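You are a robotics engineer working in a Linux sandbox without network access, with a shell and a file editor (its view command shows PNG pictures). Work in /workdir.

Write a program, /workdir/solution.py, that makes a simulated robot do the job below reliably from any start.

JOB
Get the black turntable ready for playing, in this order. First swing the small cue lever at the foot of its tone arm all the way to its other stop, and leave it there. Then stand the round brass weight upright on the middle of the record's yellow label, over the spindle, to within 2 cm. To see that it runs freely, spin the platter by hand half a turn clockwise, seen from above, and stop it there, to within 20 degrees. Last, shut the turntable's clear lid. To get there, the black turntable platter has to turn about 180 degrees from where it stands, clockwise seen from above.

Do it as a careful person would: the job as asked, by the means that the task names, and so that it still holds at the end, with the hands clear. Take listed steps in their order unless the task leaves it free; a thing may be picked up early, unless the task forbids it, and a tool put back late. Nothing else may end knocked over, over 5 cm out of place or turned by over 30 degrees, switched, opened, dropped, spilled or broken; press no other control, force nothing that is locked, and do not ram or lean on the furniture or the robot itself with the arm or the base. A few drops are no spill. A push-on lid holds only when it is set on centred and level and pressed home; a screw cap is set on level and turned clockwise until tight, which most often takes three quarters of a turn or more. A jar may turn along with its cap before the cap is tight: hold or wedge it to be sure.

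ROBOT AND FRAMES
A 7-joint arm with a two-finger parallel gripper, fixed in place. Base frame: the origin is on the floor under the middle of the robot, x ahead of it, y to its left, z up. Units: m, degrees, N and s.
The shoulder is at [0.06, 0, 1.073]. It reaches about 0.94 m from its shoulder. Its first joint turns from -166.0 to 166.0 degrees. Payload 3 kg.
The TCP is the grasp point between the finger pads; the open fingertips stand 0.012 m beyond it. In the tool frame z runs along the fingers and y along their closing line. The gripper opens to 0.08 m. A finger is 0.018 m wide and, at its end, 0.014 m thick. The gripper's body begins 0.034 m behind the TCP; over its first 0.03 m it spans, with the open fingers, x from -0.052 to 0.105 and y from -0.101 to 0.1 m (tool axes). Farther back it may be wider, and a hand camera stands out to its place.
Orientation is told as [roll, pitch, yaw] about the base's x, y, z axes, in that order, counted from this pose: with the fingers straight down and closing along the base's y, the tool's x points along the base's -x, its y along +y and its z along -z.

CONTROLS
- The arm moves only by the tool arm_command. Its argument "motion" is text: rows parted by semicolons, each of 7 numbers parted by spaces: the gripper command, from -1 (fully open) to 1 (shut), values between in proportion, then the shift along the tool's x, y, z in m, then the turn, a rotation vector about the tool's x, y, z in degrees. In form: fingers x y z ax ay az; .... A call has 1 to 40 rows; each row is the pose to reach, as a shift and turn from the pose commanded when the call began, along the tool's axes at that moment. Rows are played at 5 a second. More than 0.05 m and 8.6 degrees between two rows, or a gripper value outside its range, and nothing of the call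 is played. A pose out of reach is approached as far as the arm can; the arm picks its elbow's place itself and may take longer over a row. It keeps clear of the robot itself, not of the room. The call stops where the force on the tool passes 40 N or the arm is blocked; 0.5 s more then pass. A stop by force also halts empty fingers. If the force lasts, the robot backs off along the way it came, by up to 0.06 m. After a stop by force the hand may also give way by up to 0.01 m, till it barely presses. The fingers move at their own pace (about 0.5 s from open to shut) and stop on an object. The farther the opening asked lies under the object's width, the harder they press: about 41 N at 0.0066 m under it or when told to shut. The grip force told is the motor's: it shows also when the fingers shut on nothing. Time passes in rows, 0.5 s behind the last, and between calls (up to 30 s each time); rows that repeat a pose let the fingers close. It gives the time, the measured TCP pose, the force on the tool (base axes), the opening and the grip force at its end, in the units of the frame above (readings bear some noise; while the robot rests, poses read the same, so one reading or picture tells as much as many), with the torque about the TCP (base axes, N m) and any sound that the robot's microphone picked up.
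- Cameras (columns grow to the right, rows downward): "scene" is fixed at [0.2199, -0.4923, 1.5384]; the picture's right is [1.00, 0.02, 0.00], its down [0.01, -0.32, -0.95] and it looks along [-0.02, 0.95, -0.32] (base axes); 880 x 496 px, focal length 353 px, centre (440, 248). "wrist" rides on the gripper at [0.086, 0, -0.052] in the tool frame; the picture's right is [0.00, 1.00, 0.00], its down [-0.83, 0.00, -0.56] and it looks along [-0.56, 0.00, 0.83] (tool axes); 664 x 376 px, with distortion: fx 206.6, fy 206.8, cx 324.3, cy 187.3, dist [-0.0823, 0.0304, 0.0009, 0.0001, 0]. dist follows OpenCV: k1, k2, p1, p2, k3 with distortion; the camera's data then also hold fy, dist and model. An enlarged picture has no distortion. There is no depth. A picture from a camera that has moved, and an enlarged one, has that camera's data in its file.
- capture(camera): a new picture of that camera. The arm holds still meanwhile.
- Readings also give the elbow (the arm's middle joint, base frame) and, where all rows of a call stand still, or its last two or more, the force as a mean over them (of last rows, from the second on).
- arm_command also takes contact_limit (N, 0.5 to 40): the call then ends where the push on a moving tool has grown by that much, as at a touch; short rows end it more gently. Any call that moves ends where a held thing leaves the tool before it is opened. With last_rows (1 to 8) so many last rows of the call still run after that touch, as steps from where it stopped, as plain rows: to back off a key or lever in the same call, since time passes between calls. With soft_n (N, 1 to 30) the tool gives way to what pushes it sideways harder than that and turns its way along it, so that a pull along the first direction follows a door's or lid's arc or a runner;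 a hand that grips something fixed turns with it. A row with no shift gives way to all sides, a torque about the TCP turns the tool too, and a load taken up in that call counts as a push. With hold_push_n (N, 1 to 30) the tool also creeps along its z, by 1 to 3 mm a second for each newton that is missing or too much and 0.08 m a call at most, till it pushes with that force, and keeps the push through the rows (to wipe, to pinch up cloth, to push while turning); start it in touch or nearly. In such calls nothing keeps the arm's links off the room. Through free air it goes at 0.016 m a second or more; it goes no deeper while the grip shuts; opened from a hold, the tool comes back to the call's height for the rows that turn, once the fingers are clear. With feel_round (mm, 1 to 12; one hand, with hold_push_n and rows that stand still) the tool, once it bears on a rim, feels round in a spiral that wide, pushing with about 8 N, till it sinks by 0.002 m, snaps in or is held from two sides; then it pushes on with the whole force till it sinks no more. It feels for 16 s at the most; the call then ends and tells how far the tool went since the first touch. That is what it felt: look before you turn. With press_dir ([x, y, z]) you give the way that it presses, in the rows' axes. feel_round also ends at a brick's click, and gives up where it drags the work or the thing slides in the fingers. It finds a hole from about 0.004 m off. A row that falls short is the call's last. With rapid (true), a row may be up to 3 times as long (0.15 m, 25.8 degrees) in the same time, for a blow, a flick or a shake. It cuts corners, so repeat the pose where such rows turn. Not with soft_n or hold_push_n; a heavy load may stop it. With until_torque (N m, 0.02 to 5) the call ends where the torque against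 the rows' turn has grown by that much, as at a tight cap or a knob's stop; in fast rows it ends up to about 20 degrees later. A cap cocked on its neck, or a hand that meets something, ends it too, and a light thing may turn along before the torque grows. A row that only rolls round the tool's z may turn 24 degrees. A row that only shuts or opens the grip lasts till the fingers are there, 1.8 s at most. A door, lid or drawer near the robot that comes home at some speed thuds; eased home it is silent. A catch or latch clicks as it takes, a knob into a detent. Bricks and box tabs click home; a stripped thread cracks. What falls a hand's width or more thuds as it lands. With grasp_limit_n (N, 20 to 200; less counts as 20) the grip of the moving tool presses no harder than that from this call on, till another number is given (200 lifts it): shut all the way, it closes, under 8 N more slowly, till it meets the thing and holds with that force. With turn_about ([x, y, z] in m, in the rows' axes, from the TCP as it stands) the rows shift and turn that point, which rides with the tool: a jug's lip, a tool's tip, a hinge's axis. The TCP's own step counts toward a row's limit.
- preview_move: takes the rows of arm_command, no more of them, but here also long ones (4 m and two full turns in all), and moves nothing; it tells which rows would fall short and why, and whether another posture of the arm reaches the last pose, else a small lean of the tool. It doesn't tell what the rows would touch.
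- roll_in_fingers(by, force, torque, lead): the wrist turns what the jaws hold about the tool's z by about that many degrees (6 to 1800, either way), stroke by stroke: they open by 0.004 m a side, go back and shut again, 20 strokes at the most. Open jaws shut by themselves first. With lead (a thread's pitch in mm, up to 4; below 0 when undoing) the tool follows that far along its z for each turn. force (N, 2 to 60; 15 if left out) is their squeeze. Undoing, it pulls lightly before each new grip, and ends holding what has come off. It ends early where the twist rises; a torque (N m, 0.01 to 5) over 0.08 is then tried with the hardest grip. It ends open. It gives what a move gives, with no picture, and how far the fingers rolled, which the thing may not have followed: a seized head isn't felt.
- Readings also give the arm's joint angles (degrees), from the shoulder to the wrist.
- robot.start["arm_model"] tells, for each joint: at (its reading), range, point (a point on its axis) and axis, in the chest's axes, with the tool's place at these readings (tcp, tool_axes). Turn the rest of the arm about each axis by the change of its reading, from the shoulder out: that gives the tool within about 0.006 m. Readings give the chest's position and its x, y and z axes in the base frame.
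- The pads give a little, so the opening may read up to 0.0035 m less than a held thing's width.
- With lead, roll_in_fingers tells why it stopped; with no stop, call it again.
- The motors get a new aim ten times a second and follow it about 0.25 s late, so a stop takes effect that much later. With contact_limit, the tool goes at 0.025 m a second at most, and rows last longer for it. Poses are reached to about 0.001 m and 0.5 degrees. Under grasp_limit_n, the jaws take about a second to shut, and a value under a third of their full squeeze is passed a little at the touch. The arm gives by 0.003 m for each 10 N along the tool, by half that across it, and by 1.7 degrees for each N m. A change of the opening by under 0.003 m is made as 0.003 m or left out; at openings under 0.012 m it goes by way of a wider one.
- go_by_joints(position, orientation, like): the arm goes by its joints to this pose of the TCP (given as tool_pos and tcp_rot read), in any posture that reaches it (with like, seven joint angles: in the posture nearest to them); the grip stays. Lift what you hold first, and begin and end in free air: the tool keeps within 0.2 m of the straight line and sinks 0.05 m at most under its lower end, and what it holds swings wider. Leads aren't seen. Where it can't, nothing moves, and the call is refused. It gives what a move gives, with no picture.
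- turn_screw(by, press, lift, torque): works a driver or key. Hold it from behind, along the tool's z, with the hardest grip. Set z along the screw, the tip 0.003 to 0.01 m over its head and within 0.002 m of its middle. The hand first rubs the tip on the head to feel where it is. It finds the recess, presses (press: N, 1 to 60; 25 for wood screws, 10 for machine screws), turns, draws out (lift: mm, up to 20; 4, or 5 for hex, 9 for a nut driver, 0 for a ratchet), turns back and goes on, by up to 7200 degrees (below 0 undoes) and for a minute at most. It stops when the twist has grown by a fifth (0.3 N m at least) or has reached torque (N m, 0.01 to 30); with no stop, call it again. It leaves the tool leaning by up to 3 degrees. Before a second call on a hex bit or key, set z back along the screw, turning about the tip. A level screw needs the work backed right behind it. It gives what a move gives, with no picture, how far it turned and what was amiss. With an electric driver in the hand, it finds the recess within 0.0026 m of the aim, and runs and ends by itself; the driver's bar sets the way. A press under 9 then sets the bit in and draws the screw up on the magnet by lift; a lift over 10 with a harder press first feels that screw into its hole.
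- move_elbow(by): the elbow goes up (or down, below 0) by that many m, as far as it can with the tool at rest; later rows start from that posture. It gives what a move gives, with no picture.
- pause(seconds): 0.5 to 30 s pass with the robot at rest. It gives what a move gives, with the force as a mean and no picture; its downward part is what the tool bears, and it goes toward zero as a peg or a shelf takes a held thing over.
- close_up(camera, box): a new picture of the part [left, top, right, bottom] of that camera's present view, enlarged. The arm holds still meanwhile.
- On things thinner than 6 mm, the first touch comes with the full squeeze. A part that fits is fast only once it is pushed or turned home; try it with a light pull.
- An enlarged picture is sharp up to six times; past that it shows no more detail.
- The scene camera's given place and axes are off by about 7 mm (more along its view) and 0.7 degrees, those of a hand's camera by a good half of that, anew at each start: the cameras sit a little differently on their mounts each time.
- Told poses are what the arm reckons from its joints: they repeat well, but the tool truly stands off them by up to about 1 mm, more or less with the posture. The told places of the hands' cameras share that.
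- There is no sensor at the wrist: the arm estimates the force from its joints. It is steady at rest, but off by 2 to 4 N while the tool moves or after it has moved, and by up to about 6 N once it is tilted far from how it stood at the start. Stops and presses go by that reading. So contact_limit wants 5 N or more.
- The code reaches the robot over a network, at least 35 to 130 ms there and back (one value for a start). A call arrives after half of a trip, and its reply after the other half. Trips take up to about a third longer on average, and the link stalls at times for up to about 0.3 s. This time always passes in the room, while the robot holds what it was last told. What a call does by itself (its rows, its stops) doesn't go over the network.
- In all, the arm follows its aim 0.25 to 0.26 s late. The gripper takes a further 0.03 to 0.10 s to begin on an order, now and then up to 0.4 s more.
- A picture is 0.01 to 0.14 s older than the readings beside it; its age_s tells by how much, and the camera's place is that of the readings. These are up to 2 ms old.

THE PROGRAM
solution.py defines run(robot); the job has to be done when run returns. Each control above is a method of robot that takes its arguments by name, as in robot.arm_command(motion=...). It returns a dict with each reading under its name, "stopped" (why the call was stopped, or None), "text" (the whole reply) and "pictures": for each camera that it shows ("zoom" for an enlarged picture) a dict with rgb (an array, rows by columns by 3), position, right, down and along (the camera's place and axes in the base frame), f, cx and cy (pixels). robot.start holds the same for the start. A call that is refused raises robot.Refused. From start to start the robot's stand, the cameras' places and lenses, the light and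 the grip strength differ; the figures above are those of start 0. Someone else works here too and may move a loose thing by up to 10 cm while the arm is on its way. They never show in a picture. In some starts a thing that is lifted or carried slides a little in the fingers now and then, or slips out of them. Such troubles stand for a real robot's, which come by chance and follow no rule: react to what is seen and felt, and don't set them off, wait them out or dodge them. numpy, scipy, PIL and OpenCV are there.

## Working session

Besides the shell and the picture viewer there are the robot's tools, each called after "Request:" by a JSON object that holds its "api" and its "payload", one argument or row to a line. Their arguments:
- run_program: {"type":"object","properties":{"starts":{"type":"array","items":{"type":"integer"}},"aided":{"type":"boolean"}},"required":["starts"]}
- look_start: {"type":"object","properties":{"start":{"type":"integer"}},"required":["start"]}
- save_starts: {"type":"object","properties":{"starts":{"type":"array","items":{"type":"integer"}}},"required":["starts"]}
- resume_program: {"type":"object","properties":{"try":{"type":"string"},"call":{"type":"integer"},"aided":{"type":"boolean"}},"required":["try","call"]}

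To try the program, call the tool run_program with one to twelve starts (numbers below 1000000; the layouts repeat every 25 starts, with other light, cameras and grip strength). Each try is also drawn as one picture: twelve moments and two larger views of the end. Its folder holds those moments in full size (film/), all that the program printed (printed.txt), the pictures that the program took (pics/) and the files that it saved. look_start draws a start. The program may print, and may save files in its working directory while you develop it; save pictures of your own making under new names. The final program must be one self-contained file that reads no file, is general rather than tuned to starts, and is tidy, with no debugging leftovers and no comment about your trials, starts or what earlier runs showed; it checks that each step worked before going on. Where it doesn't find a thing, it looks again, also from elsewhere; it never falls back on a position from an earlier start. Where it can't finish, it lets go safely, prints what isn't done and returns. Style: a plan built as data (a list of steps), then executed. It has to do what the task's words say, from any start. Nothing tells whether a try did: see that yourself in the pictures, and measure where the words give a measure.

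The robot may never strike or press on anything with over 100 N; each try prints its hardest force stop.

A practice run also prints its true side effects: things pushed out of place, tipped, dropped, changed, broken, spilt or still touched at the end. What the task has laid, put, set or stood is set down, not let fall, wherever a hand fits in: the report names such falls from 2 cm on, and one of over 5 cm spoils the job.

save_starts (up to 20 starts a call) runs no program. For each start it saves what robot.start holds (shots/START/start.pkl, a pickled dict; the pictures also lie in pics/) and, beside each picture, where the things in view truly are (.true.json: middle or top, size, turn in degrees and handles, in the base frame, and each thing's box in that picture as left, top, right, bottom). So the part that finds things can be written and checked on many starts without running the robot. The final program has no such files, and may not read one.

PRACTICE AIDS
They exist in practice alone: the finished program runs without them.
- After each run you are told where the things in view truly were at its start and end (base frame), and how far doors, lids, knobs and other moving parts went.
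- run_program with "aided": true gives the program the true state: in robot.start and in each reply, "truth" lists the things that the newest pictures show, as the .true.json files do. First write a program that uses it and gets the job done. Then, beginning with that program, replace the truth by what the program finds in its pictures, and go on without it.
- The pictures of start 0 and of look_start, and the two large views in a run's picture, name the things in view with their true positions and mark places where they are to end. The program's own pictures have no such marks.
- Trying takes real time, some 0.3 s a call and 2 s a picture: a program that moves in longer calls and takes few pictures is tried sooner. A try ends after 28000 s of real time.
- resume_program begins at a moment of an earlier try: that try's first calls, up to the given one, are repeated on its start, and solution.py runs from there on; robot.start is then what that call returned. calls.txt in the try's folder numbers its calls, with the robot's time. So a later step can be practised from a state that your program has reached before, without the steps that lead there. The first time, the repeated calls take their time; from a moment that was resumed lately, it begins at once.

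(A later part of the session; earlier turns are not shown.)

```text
behind t 116.8 p [0.485, 0.5334, 1.3755] [-0.6, 34.9, -136.0] F [-0.7, 0.8, -1.2] M [-0.02, -0.08, -0.12] w 0.0 29.6 q [88.9, 8.2, -40.7, 78.3, 2.7, 60.6, -174.6] stop None {"joints allow a turn about the tool's z of": [310.0, -30.0]}
pull t 122.0 p [0.2814, 0.33, 1.2408] [-0.1, 0.5, -136.1] F [-0.5, 0.3, 0.5] M [0.11, -0.01, -0.02] w 0.0 29.7 q [94.2, -33.9, -27.6, 122.2, -15.1, 88.2, -152.9] stop None {"joints allow a turn about the tool's z of": [310.0, -90.0]}
shift t 124.5 p [0.1914, 0.479, 1.2515] [0.2, -0.4, -136.1] F [-0.7, 0.4, 1.4] M [0.09, -0.28, -0.16] w 0.0 29.4 q [102.1, -11.9, -24.2, 104.0, -4.8, 87.4, -145.3] stop None {"joints allow a turn about the tool's z of": [270.0, -60.0]}
push t 128.6 p [0.1226, 0.4119, 1.0865] [-0.1, 0.0, -136.1] F [0.4, 0.4, 0.6] M [-0.04, -0.25, 0.07] w 0.0 29.0 q [102.0, -25.0, -19.0, 140.6, -8.8, 63.4, -135.2] stop None {"joints allow a turn about the tool's z of": [270.0, -110.0]}
home t 131.7 p [0.1197, 0.4088, 1.056] [0.0, 0.0, -135.6] F [0.4, 1.9, 0.7] M [-0.19, 0.02, -0.03] w 0.0 28.3 q [101.7, -23.7, -19.0, 144.3, -8.8, 58.5, -135.6] stop stopped in row 13: the force on the tool changed by as much as was asked; the commanded pose now lies on the row's line, as far along as the tool got {"joints allow a turn about the tool's z of": [270.0, -110.0], 'stopped in row 13': "the force on the tool changed by as much as was asked; the commanded pose now lies on the row's line, as far along as the tool got"}
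lid top 1.044
away t 133.2 p [0.1192, 0.4065, 1.2028] [-0.2, 0.2, -136.1] F [0.1, 1.9, -1.9] M [-0.24, 0.01, -0.19] w 0.0 28.9 q [101.9, -28.4, -16.0, 126.6, -7.6, 80.8, -135.0] stop None {"joints allow a turn about the tool's z of": [280.0, -100.0]}

start 6: the program ran to its end; ended at 126 s after 94 calls; force stops 0; side effects: none; picture: runs/010_start6/film.png
truly, at the start (base frame, m): brass weight middle [-0.015, 0.602, 0.986], turned -45.0 degrees; middle of the black turntable's record top [0.202, 0.632, 0.996], turned -45.0 degrees; black turntable platter middle [0.202, 0.632, 0.981], turned to -0.0 degrees (shut 0.0, open 360.0); turntable lid middle [0.361, 0.72, 1.188], turned to 75.0 degrees (shut 0.0, open 75.0)
truly, at the end (base frame, m): brass weight middle [0.203, 0.633, 1.016], turned 134.0 degrees; middle of the black turntable's record top [0.202, 0.632, 0.996], turned 134.0 degrees; black turntable platter middle [0.202, 0.632, 0.981], turned to 180.6 degrees (shut 0.0, open 360.0); turntable lid middle [0.224, 0.583, 1.028], turned to -0.0 degrees (shut 0.0, open 75.0); black turntable speed key middle [0.202, 0.385, 0.98], slid to -0.0 (shut 0.0, open 0.002); record middle [0.202, 0.632, 0.995], turned 134.0 degrees; black turntable start key middle [0.231, 0.356, 0.98], slid to -0.0 (shut 0.0, open 0.002); black turntable middle [0.228, 0.588, 0.952], turned -45.0 degrees; black turntable arm tube middle [0.411, 0.558, 1.023], turned to 0.2 degrees (shut 0.0, open 14.0); black turntable tonearm middle [0.416, 0.564, 1.016], turned to 0.0 degrees (shut 0.0, open 51.0); stylus box lid middle [-0.055, 0.704, 0.916], turned to -0.0 degrees (shut 0.0, open 105.0)
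truly, parts that move: black turntable platter turns from 0 (shut) to 360 (open) degrees: -0 at the start, -0.3 to 181.1 on the way, 180.6 at the end; turntable lid turns from 0 (shut) to 75 (open) degrees: 75 at the start, -0 to 75 on the way, -0 at the end; black turntable speed key slides from 0 (shut) to 2 (open) mm: -0 at the start, -0 to -0 on the way, -0 at the end; black turntable start key slides from 0 (shut) to 2 (open) mm: -0 at the start, -0 to -0 on the way, -0 at the end; black turntable arm tube turns from 0 (shut) to 14 (open) degrees: -0.1 at the start, -0.1 to 0.2 on the way, 0.2 at the end; black turntable tonearm turns from 0 (shut) to 51 (open) degrees: -0 at the start, -0 to -0 on the way, 0 at the end; stylus box lid turns from 0 (shut) to 105 (open) degrees: -0 at the start, -0 to -0 on the way, -0 at the end; disc tray slides from 0 (shut) to 150 (open) mm: 0 at the start, 0 to 0 on the way, 0 at the end
1, 0.0, 5.0] F [2.2, -0.6, 0.2] M [0.09, 0.15, 0.08] w 0.0 22.4 q [54.3, 22.3, 41.8, 108.4, -17.8, 56.1, 99.1] stop None {"joints allow a turn about the tool's z of": [20.0, -330.0]}
label t 101.5 p [0.2029, 0.6308, 1.1103] [0.3, -0.1, 44.7] F [-0.1, -2.0, 0.8] M [0.05, -0.08, 0.12] w 0.0 22.7 q [40.8, 20.9, 43.2, 91.1, -14.6, 73.6, 41.5] stop None {"joints allow a turn about the tool's z of": [80.0, -270.0]}
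  T black turntable platter {'centre': [0.202, 0.632, 0.981], 'now': 180.6}
  T brass weight {'centre': [0.203, 0.633, 1.016], 'yaw': 134.0, 'tilt': 0}
lid t 108.5 p [0.472, 0.5928, 1.418] [-0.6, 35.0, -136.2] F [0.7, -1.4, -2.5] M [0.02, -0.08, 0.13] w 0.0 22.8 q [49.5, 22.9, 12.2, 47.9, -13.4, 75.5, -165.2] stop None {"joints allow a turn about the tool's z of": [290.0, -40.0]}
behind t 110.9 p [0.4853, 0.6034, 1.3747] [-0.6, 35.1, -136.3] F [2.5, -0.1, -1.0] M [-0.24, 0.01, 0.34] w 0.0 22.7 q [47.7, 20.7, 12.4, 58.5, -12.9, 67.1, -164.5] stop None {"joints allow a turn about the tool's z of": [290.0, -40.0]}
pull t 116.1 p [0.2821, 0.4001, 1.2421] [0.1, -0.2, -135.7] F [0.1, -0.7, 2.1] M [0.16, -0.02, 0.31] w 0.0 22.3 q [45.6, -18.5, 12.8, 112.7, 4.0, 85.6, -166.9] stop None {"joints allow a turn about the tool's z of": [300.0, -40.0]}
shift t 118.0 p [0.1906, 0.5501, 1.2523] [-0.2, 0.0, -136.2] F [1.6, -3.6, 0.4] M [0.37, 0.1, 0.23] w 0.0 23.0 q [52.3, 1.7, 24.7, 90.0, -0.5, 88.4, -146.8] stop None {"joints allow a turn about the tool's z of": [260.0, -60.0]}
push t 121.3 p [0.1239, 0.4824, 1.0862] [0.2, 0.0, -135.9] F [2.5, -1.3, 0.8] M [0.15, 0.2, 0.32] w 0.0 23.2 q [54.5, -12.4, 26.6, 128.6, 6.1, 62.7, -146.4] stop None {"joints allow a turn about the tool's z of": [280.0, -60.0]}
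home t 124.4 p [0.1201, 0.4795, 1.0559] [0.2, -0.1, -135.9] F [1.7, -1.5, 0.7] M [0.08, 0.13, 0.24] w 0.0 23.0 q [54.7, -11.1, 27.2, 132.1, 5.8, 58.1, -145.7] stop stopped in row 13: the force on the tool changed by as much as was asked; the commanded pose now lies on the row's line, as far along as the tool got {"joints allow a turn about the tool's z of": [280.0, -60.0], 'stopped in row 13': "the force on the tool changed by as much as was asked; the commanded pose now lies on the row's line, as far along as the tool got"}
lid top 1.0439
away t 125.8 p [0.1184, 0.477, 1.2023] [-0.2, 0.2, -135.9] F [1.6, -0.9, -0.5] M [-0.01, 0.08, 0.23] w 0.0 22.5 q [54.7, -16.6, 24.6, 115.6, 7.0, 79.3, -147.0] stop None {"joints allow a turn about the tool's z of": [270.0, -60.0]}

start 7: the program ran to its end; ended at 128 s after 96 calls; force stops 0; side effects: none; picture: runs/010_start7/film.png
truly, at the start (base frame, m): brass weight middle [0.021, 0.496, 0.986], turned -45.0 degrees; middle of the black turntable's record top [0.238, 0.526, 0.996], turned -45.0 degrees; black turntable platter middle [0.238, 0.526, 0.981], turned to -0.0 degrees (shut 0.0, open 360.0); turntable lid middle [0.396, 0.614, 1.188], turned to 75.0 degrees (shut 0.0, open 75.0)
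truly, at the end (base frame, m): brass weight middle [0.237, 0.526, 1.016], turned 132.0 degrees; middle of the black turntable's record top [0.238, 0.526, 0.996], turned 134.0 degrees; black turntable platter middle [0.238, 0.526, 0.981], turned to 181.1 degrees (shut 0.0, open 360.0); turntable lid middle [0.26, 0.477, 1.028], turned to -0.0 degrees (shut 0.0, open 75.0); black turntable speed key middle [0.238, 0.279, 0.98], slid to -0.0 (shut 0.0, open 0.002); record middle [0.238, 0.526, 0.995], turned 134.0 degrees; black turntable start key middle [0.266, 0.25, 0.98], slid to -0.0 (shut 0.0, open 0.002); black turntable middle [0.264, 0.482, 0.952], turned -45.0 degrees; black turntable arm tube middle [0.447, 0.452, 1.023], turned to 0.2 degrees (shut 0.0, open 14.0); stylus box lid middle [-0.02, 0.598, 0.916], turned to -0.0 degrees (shut 0.0, open 105.0)
truly, parts that move: black turntable platter turns from 0 (shut) to 360 (open) degrees: -0 at the start, -0 to 181.8 on the way, 181.1 at the end; turntable lid turns from 0 (shut) to 75 (open) degrees: 75 at the start, -0 to 75 on the way, -0 at the end; black turntable speed key slides from 0 (shut) to 2 (open) mm: -0 at the start, -0 to -0 on the way, -0 at the end; black turntable start key slides from 0 (shut) to 2 (open) mm: -0 at the start, -0 to -0 on the way, -0 at the end; black turntable arm tube turns from 0 (shut) to 14 (open) degrees: -0.1 at the start, -0.1 to 0.2 on the way, 0.2 at the end; black turntable tonearm turns from 0 (shut) to 51 (open) degrees: -0 at the start, -0 to -0 on the way, 0 at the end; stylus box lid turns from 0 (shut) to 105 (open) degrees: -0 at the start, -0 to -0 on the way, -0 at the end; disc tray slides from 0 (shut) to 150 (open) mm: 0 at the start, 0 to 0 on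 the way, 0 at the end
 [-0.1, -1.1, -0.9] M [0.23, -0.02, -0.05] w 0.0 30.4 q [47.0, 0.2, 42.0, 132.2, 0.0, 47.7, 84.3] stop None {"joints allow a turn about the tool's z of": [30.0, -290.0]}
label t 102.4 p [0.2383, 0.5253, 1.1111] [0.2, -0.4, 45.0] F [-2.7, 0.0, -1.8] M [0.2, -0.32, 0.01] w 0.0 30.9 q [40.7, -0.7, 30.4, 113.4, 0.4, 66.8, 26.0] stop None {"joints allow a turn about the tool's z of": [90.0, -230.0]}
  T black turntable platter {'centre': [0.238, 0.526, 0.981], 'now': 181.1}
  T brass weight {'centre': [0.237, 0.526, 1.016], 'yaw': 132.0, 'tilt': 0}
lid t 110.1 p [0.5089, 0.486, 1.4182] [-0.3, 34.9, -136.2] F [-0.7, 0.3, -0.6] M [-0.06, 0.03, -0.04] w 0.0 30.7 q [71.5, 5.9, -26.1, 73.1, 1.6, 66.8, -177.7] stop None {"joints allow a turn about the tool's z of": [300.0, -30.0]}
behind t 113.3 p [0.5204, 0.4979, 1.3744] [-0.9, 35.0, -136.5] F [-2.3, 1.5, 0.2] M [-0.18, -0.06, -0.13] w 0.0 30.8 q [70.9, 5.8, -25.2, 80.0, 1.9, 59.6, -177.7] stop None {"joints allow a turn about the tool's z of": [300.0, -30.0]}
pull t 118.5 p [0.3192, 0.2949, 1.241] [0.0, 0.2, -135.7] F [-0.6, 0.3, -0.5] M [0.1, 0.04, 0.01] w 0.0 31.2 q [74.1, -31.8, -18.7, 122.9, -9.8, 87.3, -165.8] stop None {"joints allow a turn about the tool's z of": [310.0, -90.0]}
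shift t 120.3 p [0.2264, 0.4441, 1.2519] [-0.1, -0.3, -136.3] F [-2.6, -3.1, -0.3] M [0.5, -0.37, -0.06] w 0.0 30.6 q [79.7, -15.1, -8.8, 108.3, -2.1, 86.8, -152.4] stop None {"joints allow a turn about the tool's z of": [280.0, -60.0]}
push t 123.7 p [0.16, 0.3757, 1.0863] [-0.1, 0.2, -135.7] F [-2.3, 0.2, 0.7] M [0.33, -0.2, 0.07] w 0.0 30.9 q [81.7, -29.1, -6.0, 145.3, -3.3, 63.5, -146.4] stop None {"joints allow a turn about the tool's z of": [290.0, -110.0]}
home t 126.8 p [0.1565, 0.3728, 1.0572] [-0.1, 0.2, -135.7] F [-1.8, 0.2, -0.6] M [0.06, -0.15, -0.05] w 0.0 31.1 q [81.6, -28.1, -5.8, 148.9, -3.2, 58.9, -146.1] stop stopped in row 13: the force on the tool changed by as much as was asked; the commanded pose now lies on the row's line, as far along as the tool got {"joints allow a turn about the tool's z of": [290.0, -110.0], 'stopped in row 13': "the force on the tool changed by as much as was asked; the commanded pose now lies on the row's line, as far along as the tool got"}
lid top 1.0452
away t 128.3 p [0.1545, 0.373, 1.202] [0.1, -0.2, -136.3] F [0.0, -0.9, -1.8] M [0.16, -0.09, -0.13] w 0.0 30.5 q [81.3, -31.5, -4.3, 130.1, -2.2, 81.7, -145.7] stop None {"joints allow a turn about the tool's z of": [290.0, -100.0]}

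start 8: the program ran to its end; ended at 125 s after 94 calls; force stops 0; side effects: none; picture: runs/010_start8/film.png
truly, at the start (base frame, m): brass weight middle [-0.015, 0.531, 0.986], turned -45.0 degrees; middle of the black turntable's record top [0.202, 0.562, 0.996], turned -45.0 degrees; black turntable platter middle [0.202, 0.562, 0.981], turned to -0.0 degrees (shut 0.0, open 360.0); turntable lid middle [0.361, 0.65, 1.188], turned to 75.0 degrees (shut 0.0, open 75.0)
truly, at the end (base frame, m): brass weight middle [0.202, 0.561, 1.016], turned 134.0 degrees; middle of the black turntable's record top [0.202, 0.562, 0.996], turned 135.0 degrees; black turntable platter middle [0.202, 0.562, 0.981], turned to 180.1 degrees (shut 0.0, open 360.0); turntable lid middle [0.224, 0.513, 1.028], turned to -0.0 degrees (shut 0.0, open 75.0); black turntable speed key middle [0.202, 0.314, 0.98], slid to -0.0 (shut 0.0, open 0.002); record middle [0.202, 0.562, 0.995], turned 135.0 degrees; black turntable start key middle [0.23, 0.286, 0.98], slid to -0.0 (shut 0.0, open 0.002); black turntable middle [0.228, 0.517, 0.952], turned -45.0 degrees; black turntable arm tube middle [0.411, 0.488, 1.023], turned to 0.2 degrees (shut 0.0, open 14.0); black turntable tonearm middle [0.416, 0.493, 1.016], turned to 0.0 degrees (shut 0.0, open 51.0); stylus box lid middle [-0.055, 0.634, 0.916], turned to -0.0 degrees (shut 0.0, open 105.0)
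truly, parts that move: black turntable platter turns from 0 (shut) to 360 (open) degrees: -0 at the start, -0.8 to 180.4 on the way, 180.1 at the end; turntable lid turns from 0 (shut) to 75 (open) degrees: 75 at the start, -0 to 75 on the way, -0 at the end; black turntable speed key slides from 0 (shut) to 2 (open) mm: -0 at the start, -0 to -0 on the way, -0 at the end; black turntable start key slides from 0 (shut) to 2 (open) mm: -0 at the start, -0 to -0 on the way, -0 at the end; black turntable arm tube turns from 0 (shut) to 14 (open) degrees: -0.1 at the start, -0.1 to 0.2 on the way, 0.2 at the end; black turntable tonearm turns from 0 (shut) to 51 (open) degrees: -0 at the start, -0 to -0 on the way, 0 at the end; stylus box lid turns from 0 (shut) to 105 (open) degrees: -0 at the start, -0 to -0 on the way, -0 at the end; disc tray slides from 0 (shut) to 150 (open) mm: 0 at the start, 0 to 0 on the way, 0 at the end
 [0.5, 0.0, -1.3] M [0.04, 0.06, -0.01] w 0.0 21.2 q [63.9, 6.9, 29.4, 124.6, -4.5, 49.6, 91.0] stop None {"joints allow a turn about the tool's z of": [30.0, -330.0]}
label t 100.7 p [0.2029, 0.5612, 1.1106] [0.2, -0.1, 44.8] F [0.9, -1.8, 0.4] M [0.11, 0.1, -0.07] w 0.0 21.2 q [53.6, 4.1, 22.7, 108.0, -1.6, 68.1, 32.0] stop None {"joints allow a turn about the tool's z of": [80.0, -240.0]}
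  T black turntable platter {'centre': [0.202, 0.562, 0.981], 'now': 180.1}
  T brass weight {'centre': [0.202, 0.561, 1.016], 'yaw': 134.0, 'tilt': 0}
lid t 107.6 p [0.4725, 0.5222, 1.4175] [-0.5, 34.9, -136.0] F [1.5, -2.3, -1.0] M [0.38, 0.18, -0.06] w 0.0 20.9 q [78.7, 7.1, -28.9, 71.9, -0.1, 67.1, -173.2] stop None {"joints allow a turn about the tool's z of": [290.0, -30.0]}
behind t 110.0 p [0.485, 0.5343, 1.3751] [-1.1, 35.3, -136.2] F [-0.2, -0.8, -1.5] M [0.04, -0.1, -0.2] w 0.0 20.8 q [77.9, 7.0, -28.1, 78.8, 0.2, 59.9, -173.1] stop None {"joints allow a turn about the tool's z of": [290.0, -30.0]}
pull t 115.1 p [0.2812, 0.3304, 1.2408] [0.3, 0.2, -136.0] F [0.3, -1.0, -0.6] M [0.11, -0.05, 0.0] w 0.0 21.0 q [83.7, -31.1, -20.2, 122.1, -10.7, 87.4, -157.3] stop None {"joints allow a turn about the tool's z of": [310.0, -90.0]}
shift t 116.8 p [0.1908, 0.4806, 1.2528] [0.2, -0.2, -136.1] F [0.7, 1.0, 1.5] M [-0.04, 0.14, -0.05] w 0.0 21.0 q [88.9, -10.8, -12.5, 103.7, -2.4, 87.2, -147.2] stop None {"joints allow a turn about the tool's z of": [270.0, -60.0]}
push t 120.2 p [0.1224, 0.4131, 1.0866] [-0.3, 0.1, -136.0] F [-0.2, 1.0, 0.8] M [-0.15, -0.01, -0.29] w 0.0 20.9 q [91.1, -23.8, -9.0, 140.7, -3.8, 62.6, -139.4] stop None {"joints allow a turn about the tool's z of": [280.0, -110.0]}
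home t 123.4 p [0.1198, 0.4094, 1.0563] [-0.3, 0.0, -136.0] F [-0.9, 0.4, 1.1] M [-0.13, 0.05, -0.26] w 0.0 21.0 q [90.9, -22.7, -8.8, 144.4, -3.7, 57.9, -139.3] stop stopped in row 13: the force on the tool changed by as much as was asked; the commanded pose now lies on the row's line, as far along as the tool got {"joints allow a turn about the tool's z of": [280.0, -110.0], 'stopped in row 13': "the force on the tool changed by as much as was asked; the commanded pose now lies on the row's line, as far along as the tool got"}
lid top 1.0443
away t 124.8 p [0.1184, 0.4079, 1.2028] [0.1, 0.0, -136.0] F [0.8, 0.6, -1.3] M [-0.13, 0.19, -0.4] w 0.0 21.3 q [90.0, -26.8, -6.5, 126.2, -3.1, 80.6, -139.3] stop None {"joints allow a turn about the tool's z of": [280.0, -100.0]}

start 9: the program ran to its end; ended at 128 s after 95 calls; force stops 0; side effects: none; picture: runs/010_start9/film.png
truly, at the start (base frame, m): brass weight middle [-0.015, 0.602, 0.986], turned -45.0 degrees; middle of the black turntable's record top [0.202, 0.632, 0.996], turned -45.0 degrees; black turntable platter middle [0.202, 0.632, 0.981], turned to -0.0 degrees (shut 0.0, open 360.0); turntable lid middle [0.361, 0.72, 1.188], turned to 75.0 degrees (shut 0.0, open 75.0)
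truly, at the end (base frame, m): brass weight middle [0.203, 0.632, 1.016], turned 135.0 degrees; middle of the black turntable's record top [0.202, 0.632, 0.996], turned 136.0 degrees; black turntable platter middle [0.202, 0.632, 0.981], turned to 179.4 degrees (shut 0.0, open 360.0); turntable lid middle [0.224, 0.583, 1.028], turned to -0.0 degrees (shut 0.0, open 75.0); black turntable speed key middle [0.202, 0.385, 0.98], slid to -0.0 (shut 0.0, open 0.002); record middle [0.202, 0.632, 0.995], turned 136.0 degrees; black turntable start key middle [0.231, 0.356, 0.98], slid to -0.0 (shut 0.0, open 0.002); black turntable middle [0.228, 0.588, 0.952], turned -45.0 degrees; black turntable arm tube middle [0.411, 0.558, 1.023], turned to 0.2 degrees (shut 0.0, open 14.0); stylus box lid middle [-0.055, 0.704, 0.916], turned to -0.0 degrees (shut 0.0, open 105.0); stylus box middle [-0.054, 0.705, 0.899], turned -45.0 degrees
truly, parts that move: black turntable platter turns from 0 (shut) to 360 (open) degrees: -0 at the start, -0.7 to 180.1 on the way, 179.4 at the end; turntable lid turns from 0 (shut) to 75 (open) degrees: 75 at the start, -0 to 75 on the way, -0 at the end; black turntable speed key slides from 0 (shut) to 2 (open) mm: -0 at the start, -0 to -0 on the way, -0 at the end; black turntable start key slides from 0 (shut) to 2 (open) mm: -0 at the start, -0 to -0 on the way, -0 at the end; black turntable arm tube turns from 0 (shut) to 14 (open) degrees: -0.1 at the start, -0.1 to 0.2 on the way, 0.2 at the end; black turntable tonearm turns from 0 (shut) to 51 (open) degrees: -0 at the start, -0 to -0 on the way, 0 at the end; stylus box lid turns from 0 (shut) to 105 (open) degrees: -0 at the start, -0 to -0 on the way, -0 at the end; disc tray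 slides from 0 (shut) to 150 (open) mm: 0 at the start, 0 to 0 on the way, 0 at the end
1] [-0.2, 0.0, 5.0] F [0.6, -1.8, -0.3] M [0.09, 0.11, 0.1] w 0.0 19.5 q [75.9, 17.8, 17.7, 109.1, -6.6, 54.2, 91.8] stop None {"joints allow a turn about the tool's z of": [30.0, -330.0]}
label t 103.6 p [0.2026, 0.6313, 1.1092] [0.4, 0.3, 44.8] F [0.0, -1.9, 1.4] M [-0.05, 0.03, 0.12] w 0.0 19.3 q [62.0, 17.0, 17.5, 91.1, -4.8, 72.7, 35.4] stop None {"joints allow a turn about the tool's z of": [80.0, -250.0]}
  T black turntable platter {'centre': [0.202, 0.632, 0.981], 'now': 179.4}
  T brass weight {'centre': [0.203, 0.632, 1.016], 'yaw': 135.0, 'tilt': 0}
lid t 110.5 p [0.4712, 0.5902, 1.4203] [-0.3, 35.5, -136.0] F [-1.2, -3.4, 1.0] M [0.32, 0.03, 0.03] w 0.0 19.6 q [64.2, 21.9, -11.5, 49.6, -1.7, 74.0, -169.3] stop None {"joints allow a turn about the tool's z of": [300.0, -40.0]}
behind t 113.0 p [0.4851, 0.6052, 1.374] [-0.8, 34.8, -136.2] F [-0.3, -2.6, 1.5] M [0.07, 0.18, -0.03] w 0.0 18.9 q [67.0, 21.5, -15.5, 57.8, 0.5, 67.0, -169.8] stop None {"joints allow a turn about the tool's z of": [300.0, -40.0]}
pull t 118.2 p [0.2818, 0.4008, 1.2407] [0.1, 0.1, -136.0] F [0.0, -0.4, 1.3] M [0.06, 0.1, 0.06] w 0.0 19.0 q [74.5, -18.6, -11.2, 113.2, -3.6, 85.0, -159.8] stop None {"joints allow a turn about the tool's z of": [290.0, -50.0]}
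shift t 120.0 p [0.1898, 0.5508, 1.2528] [-0.3, -0.2, -136.1] F [0.7, -1.4, 0.7] M [0.04, 0.15, 0.2] w 0.0 19.3 q [79.1, 1.7, -2.5, 89.6, 0.4, 88.6, -147.4] stop None {"joints allow a turn about the tool's z of": [260.0, -60.0]}
push t 123.4 p [0.1241, 0.4816, 1.086] [0.1, -0.1, -136.1] F [0.4, -1.8, 1.7] M [0.05, 0.29, 0.18] w 0.0 19.2 q [80.0, -11.1, 2.3, 128.9, 0.5, 62.3, -141.9] stop None {"joints allow a turn about the tool's z of": [260.0, -70.0]}
home t 126.5 p [0.1205, 0.4794, 1.0564] [0.0, 0.1, -136.0] F [-0.1, -1.9, 1.6] M [0.08, 0.12, 0.17] w 0.0 19.4 q [79.9, -10.1, 2.9, 132.3, 0.6, 57.7, -141.6] stop stopped in row 13: the force on the tool changed by as much as was asked; the commanded pose now lies on the row's line, as far along as the tool got {"joints allow a turn about the tool's z of": [260.0, -70.0], 'stopped in row 13': "the force on the tool changed by as much as was asked; the commanded pose now lies on the row's line, as far along as the tool got"}
lid top 1.0444
away t 127.9 p [0.1188, 0.4772, 1.2026] [-0.1, 0.1, -136.1] F [0.1, -0.9, -0.4] M [-0.06, 0.0, -0.06] w 0.0 19.3 q [78.7, -14.7, 3.8, 115.4, 0.9, 79.2, -141.7] stop None {"joints allow a turn about the tool's z of": [270.0, -70.0]}

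start 10: the program ran to its end; ended at 132 s after 96 calls; force stops 0; side effects: none; picture: runs/010_start10/film.png
truly, at the start (base frame, m): brass weight middle [0.021, 0.496, 0.986], turned -45.0 degrees; middle of the black turntable's record top [0.238, 0.526, 0.996], turned -45.0 degrees; black turntable platter middle [0.238, 0.526, 0.981], turned to -0.0 degrees (shut 0.0, open 360.0); turntable lid middle [0.396, 0.614, 1.188], turned to 75.0 degrees (shut 0.0, open 75.0)
truly, at the end (base frame, m): brass weight middle [0.237, 0.526, 1.016], turned 133.0 degrees; middle of the black turntable's record top [0.238, 0.526, 0.996], turned 133.0 degrees; black turntable platter middle [0.238, 0.526, 0.981], turned to 182.2 degrees (shut 0.0, open 360.0); turntable lid middle [0.26, 0.477, 1.028], turned to -0.0 degrees (shut 0.0, open 75.0); black turntable speed key middle [0.238, 0.279, 0.98], slid to -0.0 (shut 0.0, open 0.002); record middle [0.238, 0.526, 0.995], turned 133.0 degrees; black turntable start key middle [0.266, 0.25, 0.98], slid to -0.0 (shut 0.0, open 0.002); black turntable middle [0.264, 0.482, 0.952], turned -45.0 degrees; black turntable arm tube middle [0.447, 0.452, 1.023], turned to 0.2 degrees (shut 0.0, open 14.0); black turntable tonearm middle [0.452, 0.457, 1.016], turned to 0.0 degrees (shut 0.0, open 51.0); stylus box lid middle [-0.02, 0.598, 0.916], turned to -0.0 degrees (shut 0.0, open 105.0)
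truly, parts that move: black turntable platter turns from 0 (shut) to 360 (open) degrees: -0 at the start, -0 to 182.9 on the way, 182.2 at the end; turntable lid turns from 0 (shut) to 75 (open) degrees: 75 at the start, -0 to 75 on the way, -0 at the end; black turntable speed key slides from 0 (shut) to 2 (open) mm: -0 at the start, -0 to -0 on the way, -0 at the end; black turntable start key slides from 0 (shut) to 2 (open) mm: -0 at the start, -0 to -0 on the way, -0 at the end; black turntable arm tube turns from 0 (shut) to 14 (open) degrees: -0.1 at the start, -0.1 to 0.2 on the way, 0.2 at the end; black turntable tonearm turns from 0 (shut) to 51 (open) degrees: -0 at the start, -0 to -0 on the way, 0 at the end; stylus box lid turns from 0 (shut) to 105 (open) degrees: -0 at the start, -0 to -0 on the way, -0 at the end; disc tray slides from 0 (shut) to 150 (open) mm: 0 at the start, 0 to 0 on the way, 0 at the end
0.3, 0.0] M [-0.06, 0.19, 0.07] w 0.0 34.0 q [47.7, 0.4, 41.2, 131.9, -0.4, 47.8, 84.5] stop None {"joints allow a turn about the tool's z of": [30.0, -290.0]}
label t 106.9 p [0.2377, 0.525, 1.1105] [-0.1, 0.1, 44.8] F [-1.0, 0.2, -1.6] M [-0.14, -0.13, 0.0] w 0.0 34.1 q [41.4, -0.4, 29.8, 113.0, 0.2, 67.5, 26.3] stop None {"joints allow a turn about the tool's z of": [90.0, -230.0]}
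  T black turntable platter {'centre': [0.238, 0.526, 0.981], 'now': 182.2}
  T brass weight {'centre': [0.237, 0.526, 1.016], 'yaw': 133.0, 'tilt': 0}
lid t 114.0 p [0.5093, 0.4858, 1.4178] [-0.7, 35.2, -136.1] F [-1.2, 0.7, -0.3] M [-0.31, -0.02, 0.0] w 0.0 34.1 q [72.9, 5.7, -27.7, 73.7, 2.1, 66.1, -178.1] stop None {"joints allow a turn about the tool's z of": [300.0, -30.0]}
behind t 116.4 p [0.5205, 0.4977, 1.3744] [-0.7, 35.3, -136.1] F [-1.3, -0.8, 1.1] M [-0.15, -0.05, 0.13] w 0.0 33.9 q [72.4, 5.7, -26.8, 80.4, 2.1, 59.3, -178.1] stop None {"joints allow a turn about the tool's z of": [300.0, -30.0]}
pull t 121.7 p [0.3173, 0.2951, 1.2432] [0.0, -0.2, -136.1] F [-0.6, 1.1, -0.5] M [-0.03, -0.01, 0.21] w 0.0 34.2 q [74.9, -31.7, -19.1, 122.3, -9.8, 88.2, -165.0] stop None {"joints allow a turn about the tool's z of": [310.0, -90.0]}
shift t 123.5 p [0.2262, 0.4444, 1.2524] [0.1, -0.3, -136.2] F [-0.6, 0.2, -1.0] M [-0.08, -0.08, 0.02] w 0.0 33.6 q [81.9, -15.0, -10.6, 108.0, -2.7, 87.1, -152.0] stop None {"joints allow a turn about the tool's z of": [280.0, -60.0]}
push t 126.9 p [0.1593, 0.3762, 1.0857] [-0.1, 0.2, -135.6] F [0.0, -0.3, 0.6] M [0.01, -0.04, 0.09] w 0.0 33.6 q [83.2, -29.1, -7.3, 145.3, -4.0, 63.5, -145.7] stop None {"joints allow a turn about the tool's z of": [290.0, -110.0]}
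home t 130.0 p [0.1563, 0.3736, 1.0562] [-0.1, 0.2, -136.1] F [-0.5, -0.3, 0.4] M [-0.14, -0.06, 0.2] w 0.0 34.5 q [83.0, -28.0, -7.1, 148.9, -4.0, 58.7, -145.1] stop stopped in row 13: the force on the tool changed by as much as was asked; the commanded pose now lies on the row's line, as far along as the tool got {"joints allow a turn about the tool's z of": [290.0, -110.0], 'stopped in row 13': "the force on the tool changed by as much as was asked; the commanded pose now lies on the row's line, as far along as the tool got"}
lid top 1.0442
away t 131.4 p [0.1551, 0.3715, 1.2022] [-0.2, -0.1, -136.2] F [-0.4, -1.1, -1.2] M [0.02, -0.05, 0.01] w 0.0 34.3 q [82.7, -32.0, -5.5, 130.4, -2.8, 81.5, -145.4] stop None {"joints allow a turn about the tool's z of": [290.0, -100.0]}

start 11: the program ran to its end; ended at 135 s after 96 calls; force stops 0; side effects: none; picture: runs/010_start11/film.png
truly, at the start (base frame, m): black turntable cue lever middle [0.394, 0.428, 0.985], turned to -0.0 degrees (shut 0.0, open 50.0); brass weight middle [-0.015, 0.531, 0.986], turned -45.0 degrees; middle of the black turntable's record top [0.202, 0.561, 0.996], turned -45.0 degrees; black turntable platter middle [0.202, 0.561, 0.981], turned to -0.0 degrees (shut 0.0, open 360.0); turntable lid middle [0.361, 0.649, 1.188], turned to 75.0 degrees (shut 0.0, open 75.0); fir cone middle [0.657, -0.09, 0.967], turned -51.0 degrees
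truly, at the end (base frame, m): brass weight middle [0.202, 0.561, 1.016], turned 139.0 degrees; middle of the black turntable's record top [0.202, 0.561, 0.996], turned 139.0 degrees; black turntable platter middle [0.202, 0.561, 0.981], turned to 176.5 degrees (shut 0.0, open 360.0); turntable lid middle [0.224, 0.513, 1.028], turned to -0.0 degrees (shut 0.0, open 75.0); black turntable speed key middle [0.202, 0.314, 0.98], slid to -0.0 (shut 0.0, open 0.002); record middle [0.202, 0.561, 0.995], turned 139.0 degrees; black turntable start key middle [0.231, 0.286, 0.98], slid to -0.0 (shut 0.0, open 0.002); black turntable middle [0.228, 0.517, 0.952], turned -45.0 degrees; black turntable arm tube middle [0.411, 0.488, 1.023], turned to 0.2 degrees (shut 0.0, open 14.0); black turntable tonearm middle [0.416, 0.493, 1.016], turned to 0.0 degrees (shut 0.0, open 51.0); stylus box lid middle [-0.055, 0.634, 0.916], turned to -0.0 degrees (shut 0.0, open 105.0); stylus box middle [-0.054, 0.634, 0.899], turned -45.0 degrees
truly, parts that move: black turntable cue lever turns from 0 (shut) to 50 (open) degrees: -0 at the start, -0 to 50 on the way, 49.9 at the end; black turntable platter turns from 0 (shut) to 360 (open) degrees: -0 at the start, -0.1 to 176.9 on the way, 176.5 at the end; turntable lid turns from 0 (shut) to 75 (open) degrees: 75 at the start, -0 to 75 on the way, -0 at the end; black turntable speed key slides from 0 (shut) to 2 (open) mm: -0 at the start, -0 to -0 on the way, -0 at the end; black turntable start key slides from 0 (shut) to 2 (open) mm: -0 at the start, -0 to -0 on the way, -0 at the end; black turntable arm tube turns from 0 (shut) to 14 (open) degrees: -0.1 at the start, -0.1 to 0.2 on the way, 0.2 at the end; black turntable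 tonearm turns from 0 (shut) to 51 (open) degrees: -0 at the start, -0 to -0 on the way, 0 at the end; stylus box lid turns from 0 (shut) to 105 (open) degrees: -0 at the start, -0 to -0 on the way, -0 at the end
 far': 2}
label t 108.5 p [0.2015, 0.5606, 1.1096] [-0.1, 0.3, 44.7] F [0.0, 0.4, 0.1] M [-0.11, 0.04, 0.0] w 0.0 16.9 q [-35.6, -12.1, 106.8, 107.5, 12.4, 69.6, 22.4] stop None {"joints allow a turn about the tool's z of": [90.0, -230.0], 'stops so far': 2}
  T black turntable platter {'centre': [0.202, 0.561, 0.981], 'now': 176.5}
  T brass weight {'centre': [0.202, 0.561, 1.016], 'yaw': 139.0, 'tilt': 0}
lid t 115.6 p [0.4735, 0.5211, 1.418] [-0.8, 35.0, -136.0] F [-1.0, -0.3, 1.7] M [-0.08, 0.1, 0.0] w 0.0 17.7 q [1.1, 54.9, 119.1, 67.3, -84.8, 97.9, -146.0] stop None {"joints allow a turn about the tool's z of": [260.0, -60.0], 'stops so far': 2}
behind t 118.0 p [0.4844, 0.5342, 1.3751] [-0.9, 35.2, -136.2] F [-0.6, -0.1, 2.1] M [-0.15, -0.02, 0.12] w 0.0 16.9 q [-1.8, 58.3, 117.1, 74.0, -85.3, 93.4, -143.4] stop None {"joints allow a turn about the tool's z of": [260.0, -60.0], 'stops so far': 2}
pull t 123.3 p [0.2814, 0.3295, 1.2417] [0.4, 0.3, -136.3] F [1.0, -0.3, 1.0] M [0.07, 0.23, 0.13] w 0.0 17.2 q [-25.4, 73.5, 134.9, 116.4, -51.2, 118.9, -115.7] stop None {"joints allow a turn about the tool's z of": [270.0, -110.0], 'stops so far': 2}
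shift t 125.8 p [0.1914, 0.4783, 1.2522] [0.0, -0.3, -135.8] F [0.1, 0.0, 0.1] M [-0.1, 0.02, 0.04] w 0.0 16.8 q [-2.5, 57.8, 121.4, 99.6, -50.0, 110.3, -110.4] stop None {"joints allow a turn about the tool's z of": [260.0, -110.0], 'stops so far': 2}
push t 129.3 p [0.1222, 0.4115, 1.0859] [-0.1, 0.2, -136.3] F [1.0, -0.2, 0.8] M [0.0, 0.23, 0.15] w 0.0 17.2 q [-13.8, 71.4, 118.9, 135.5, -56.6, 95.2, -95.6] stop None {"joints allow a turn about the tool's z of": [250.0, -120.0], 'stops so far': 2}
home t 132.5 p [0.1202, 0.409, 1.0563] [0.0, 0.0, -136.0] F [-0.6, -0.1, 0.0] M [-0.04, -0.05, 0.07] w 0.0 17.3 q [-14.7, 72.2, 115.8, 138.6, -59.1, 92.5, -95.3] stop stopped in row 13: the force on the tool changed by as much as was asked; the commanded pose now lies on the row's line, as far along as the tool got {"joints allow a turn about the tool's z of": [250.0, -120.0], 'stops so far': 2, 'stopped in row 13': "the force on the tool changed by as much as was asked; the commanded pose now lies on the row's line, as far along as the tool got"}
lid top 1.0443
away t 134.6 p [0.1182, 0.4069, 1.2017] [-0.1, 0.0, -135.9] F [0.3, 0.5, 0.3] M [0.03, -0.01, -0.06] w 0.0 17.2 q [-10.8, 65.1, 129.2, 122.0, -46.8, 105.1, -97.9] stop None {"joints allow a turn about the tool's z of": [250.0, -130.0], 'stops so far': 2}

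start 12: the program ran to its end; ended at 125 s after 91 calls; force stops 0; side effects: none; picture: runs/010_start12/film.png
truly, at the start (base frame, m): brass weight middle [-0.015, 0.602, 0.986], turned -45.0 degrees; middle of the black turntable's record top [0.202, 0.632, 0.996], turned -45.0 degrees; black turntable platter middle [0.202, 0.632, 0.981], turned to -0.0 degrees (shut 0.0, open 360.0); turntable lid middle [0.361, 0.72, 1.188], turned to 75.0 degrees (shut 0.0, open 75.0)
truly, at the end (base frame, m): brass weight middle [0.203, 0.632, 1.016], turned 135.0 degrees; middle of the black turntable's record top [0.202, 0.632, 0.996], turned 135.0 degrees; black turntable platter middle [0.202, 0.632, 0.981], turned to 180.5 degrees (shut 0.0, open 360.0); turntable lid middle [0.224, 0.584, 1.028], turned to -0.0 degrees (shut 0.0, open 75.0); black turntable speed key middle [0.202, 0.385, 0.98], slid to -0.0 (shut 0.0, open 0.002); record middle [0.202, 0.632, 0.995], turned 135.0 degrees; black turntable start key middle [0.23, 0.356, 0.98], slid to -0.0 (shut 0.0, open 0.002); black turntable middle [0.228, 0.588, 0.952], turned -45.0 degrees; black turntable arm tube middle [0.411, 0.559, 1.023], turned to 0.2 degrees (shut 0.0, open 14.0); stylus box lid middle [-0.055, 0.704, 0.916], turned to -0.0 degrees (shut 0.0, open 105.0); stylus box middle [-0.055, 0.705, 0.899], turned -45.0 degrees
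truly, parts that move: black turntable platter turns from 0 (shut) to 360 (open) degrees: -0 at the start, -0 to 181.3 on the way, 180.5 at the end; turntable lid turns from 0 (shut) to 75 (open) degrees: 75 at the start, -0 to 75 on the way, -0 at the end; black turntable speed key slides from 0 (shut) to 2 (open) mm: -0 at the start, -0 to -0 on the way, -0 at the end; black turntable start key slides from 0 (shut) to 2 (open) mm: -0 at the start, -0 to -0 on the way, -0 at the end; black turntable arm tube turns from 0 (shut) to 14 (open) degrees: -0.1 at the start, -0.1 to 0.2 on the way, 0.2 at the end; black turntable tonearm turns from 0 (shut) to 51 (open) degrees: -0 at the start, -0 to -0 on the way, 0 at the end; stylus box lid turns from 0 (shut) to 105 (open) degrees: -0 at the start, -0 to -0 on the way, -0 at the end; disc tray slides from 0 (shut) to 150 (open) mm: 0 at the start, 0 to 0 on the way, 0 at the end
] F [-0.3, -0.3, -1.5] M [-0.19, -0.19, 0.04] w 0.0 16.5 q [65.0, 19.3, 29.7, 108.8, -11.7, 55.0, 95.3] stop None {"joints allow a turn about the tool's z of": [20.0, -330.0]}
label t 100.4 p [0.2022, 0.6318, 1.1103] [-0.1, 0.0, 44.8] F [0.2, -0.8, -1.4] M [-0.12, -0.03, -0.05] w 0.0 17.3 q [51.9, 18.6, 29.9, 90.7, -9.7, 73.4, 38.4] stop None {"joints allow a turn about the tool's z of": [80.0, -270.0]}
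  T black turntable platter {'centre': [0.202, 0.632, 0.981], 'now': 180.5}
  T brass weight {'centre': [0.203, 0.632, 1.016], 'yaw': 135.0, 'tilt': 0}
lid t 107.4 p [0.4735, 0.592, 1.4172] [-0.8, 34.9, -136.3] F [1.3, -0.9, -2.6] M [-0.19, -0.15, 0.23] w 0.0 17.3 q [56.4, 22.5, 0.6, 48.3, -7.2, 74.9, -167.4] stop None {"joints allow a turn about the tool's z of": [290.0, -40.0]}
behind t 109.8 p [0.4846, 0.6037, 1.3753] [-0.8, 35.0, -136.3] F [-0.1, -1.5, -1.6] M [-0.19, -0.1, 0.12] w 0.0 16.8 q [55.7, 20.5, 1.0, 58.4, -7.5, 66.9, -166.6] stop None {"joints allow a turn about the tool's z of": [290.0, -40.0]}
pull t 114.9 p [0.2824, 0.4005, 1.2404] [0.3, 0.4, -136.0] F [-0.7, 0.0, -0.2] M [0.06, -0.43, 0.17] w 0.0 16.6 q [60.0, -18.3, 0.9, 113.4, -0.1, 84.6, -163.0] stop None {"joints allow a turn about the tool's z of": [300.0, -50.0]}
shift t 116.7 p [0.1901, 0.5498, 1.2525] [0.1, -0.1, -136.1] F [-1.0, 0.0, -1.4] M [-0.17, -0.07, 0.0] w 0.0 17.0 q [65.8, 1.7, 11.1, 89.7, -0.4, 88.7, -147.0] stop None {"joints allow a turn about the tool's z of": [260.0, -60.0]}
push t 120.0 p [0.1232, 0.482, 1.0865] [0.0, 0.0, -136.1] F [-0.7, -0.3, -0.4] M [-0.13, 0.0, 0.06] w 0.0 16.7 q [67.3, -11.5, 14.5, 128.8, 3.3, 62.4, -143.9] stop None {"joints allow a turn about the tool's z of": [270.0, -60.0]}
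home t 123.2 p [0.1197, 0.4798, 1.0565] [0.0, -0.1, -135.6] F [-1.8, 0.7, 0.1] M [-0.21, -0.26, -0.03] w 0.0 16.4 q [67.3, -10.3, 15.0, 132.2, 3.2, 57.9, -144.0] stop stopped in row 13: the force on the tool changed by as much as was asked; the commanded pose now lies on the row's line, as far along as the tool got {"joints allow a turn about the tool's z of": [280.0, -60.0], 'stopped in row 13': "the force on the tool changed by as much as was asked; the commanded pose now lies on the row's line, as far along as the tool got"}
lid top 1.0445
away t 124.6 p [0.1188, 0.4768, 1.2017] [0.0, -0.1, -136.0] F [0.7, 0.1, -0.8] M [-0.3, 0.01, 0.11] w 0.0 16.0 q [66.5, -15.2, 14.4, 115.3, 3.9, 79.4, -144.2] stop None {"joints allow a turn about the tool's z of": [280.0, -70.0]}
```

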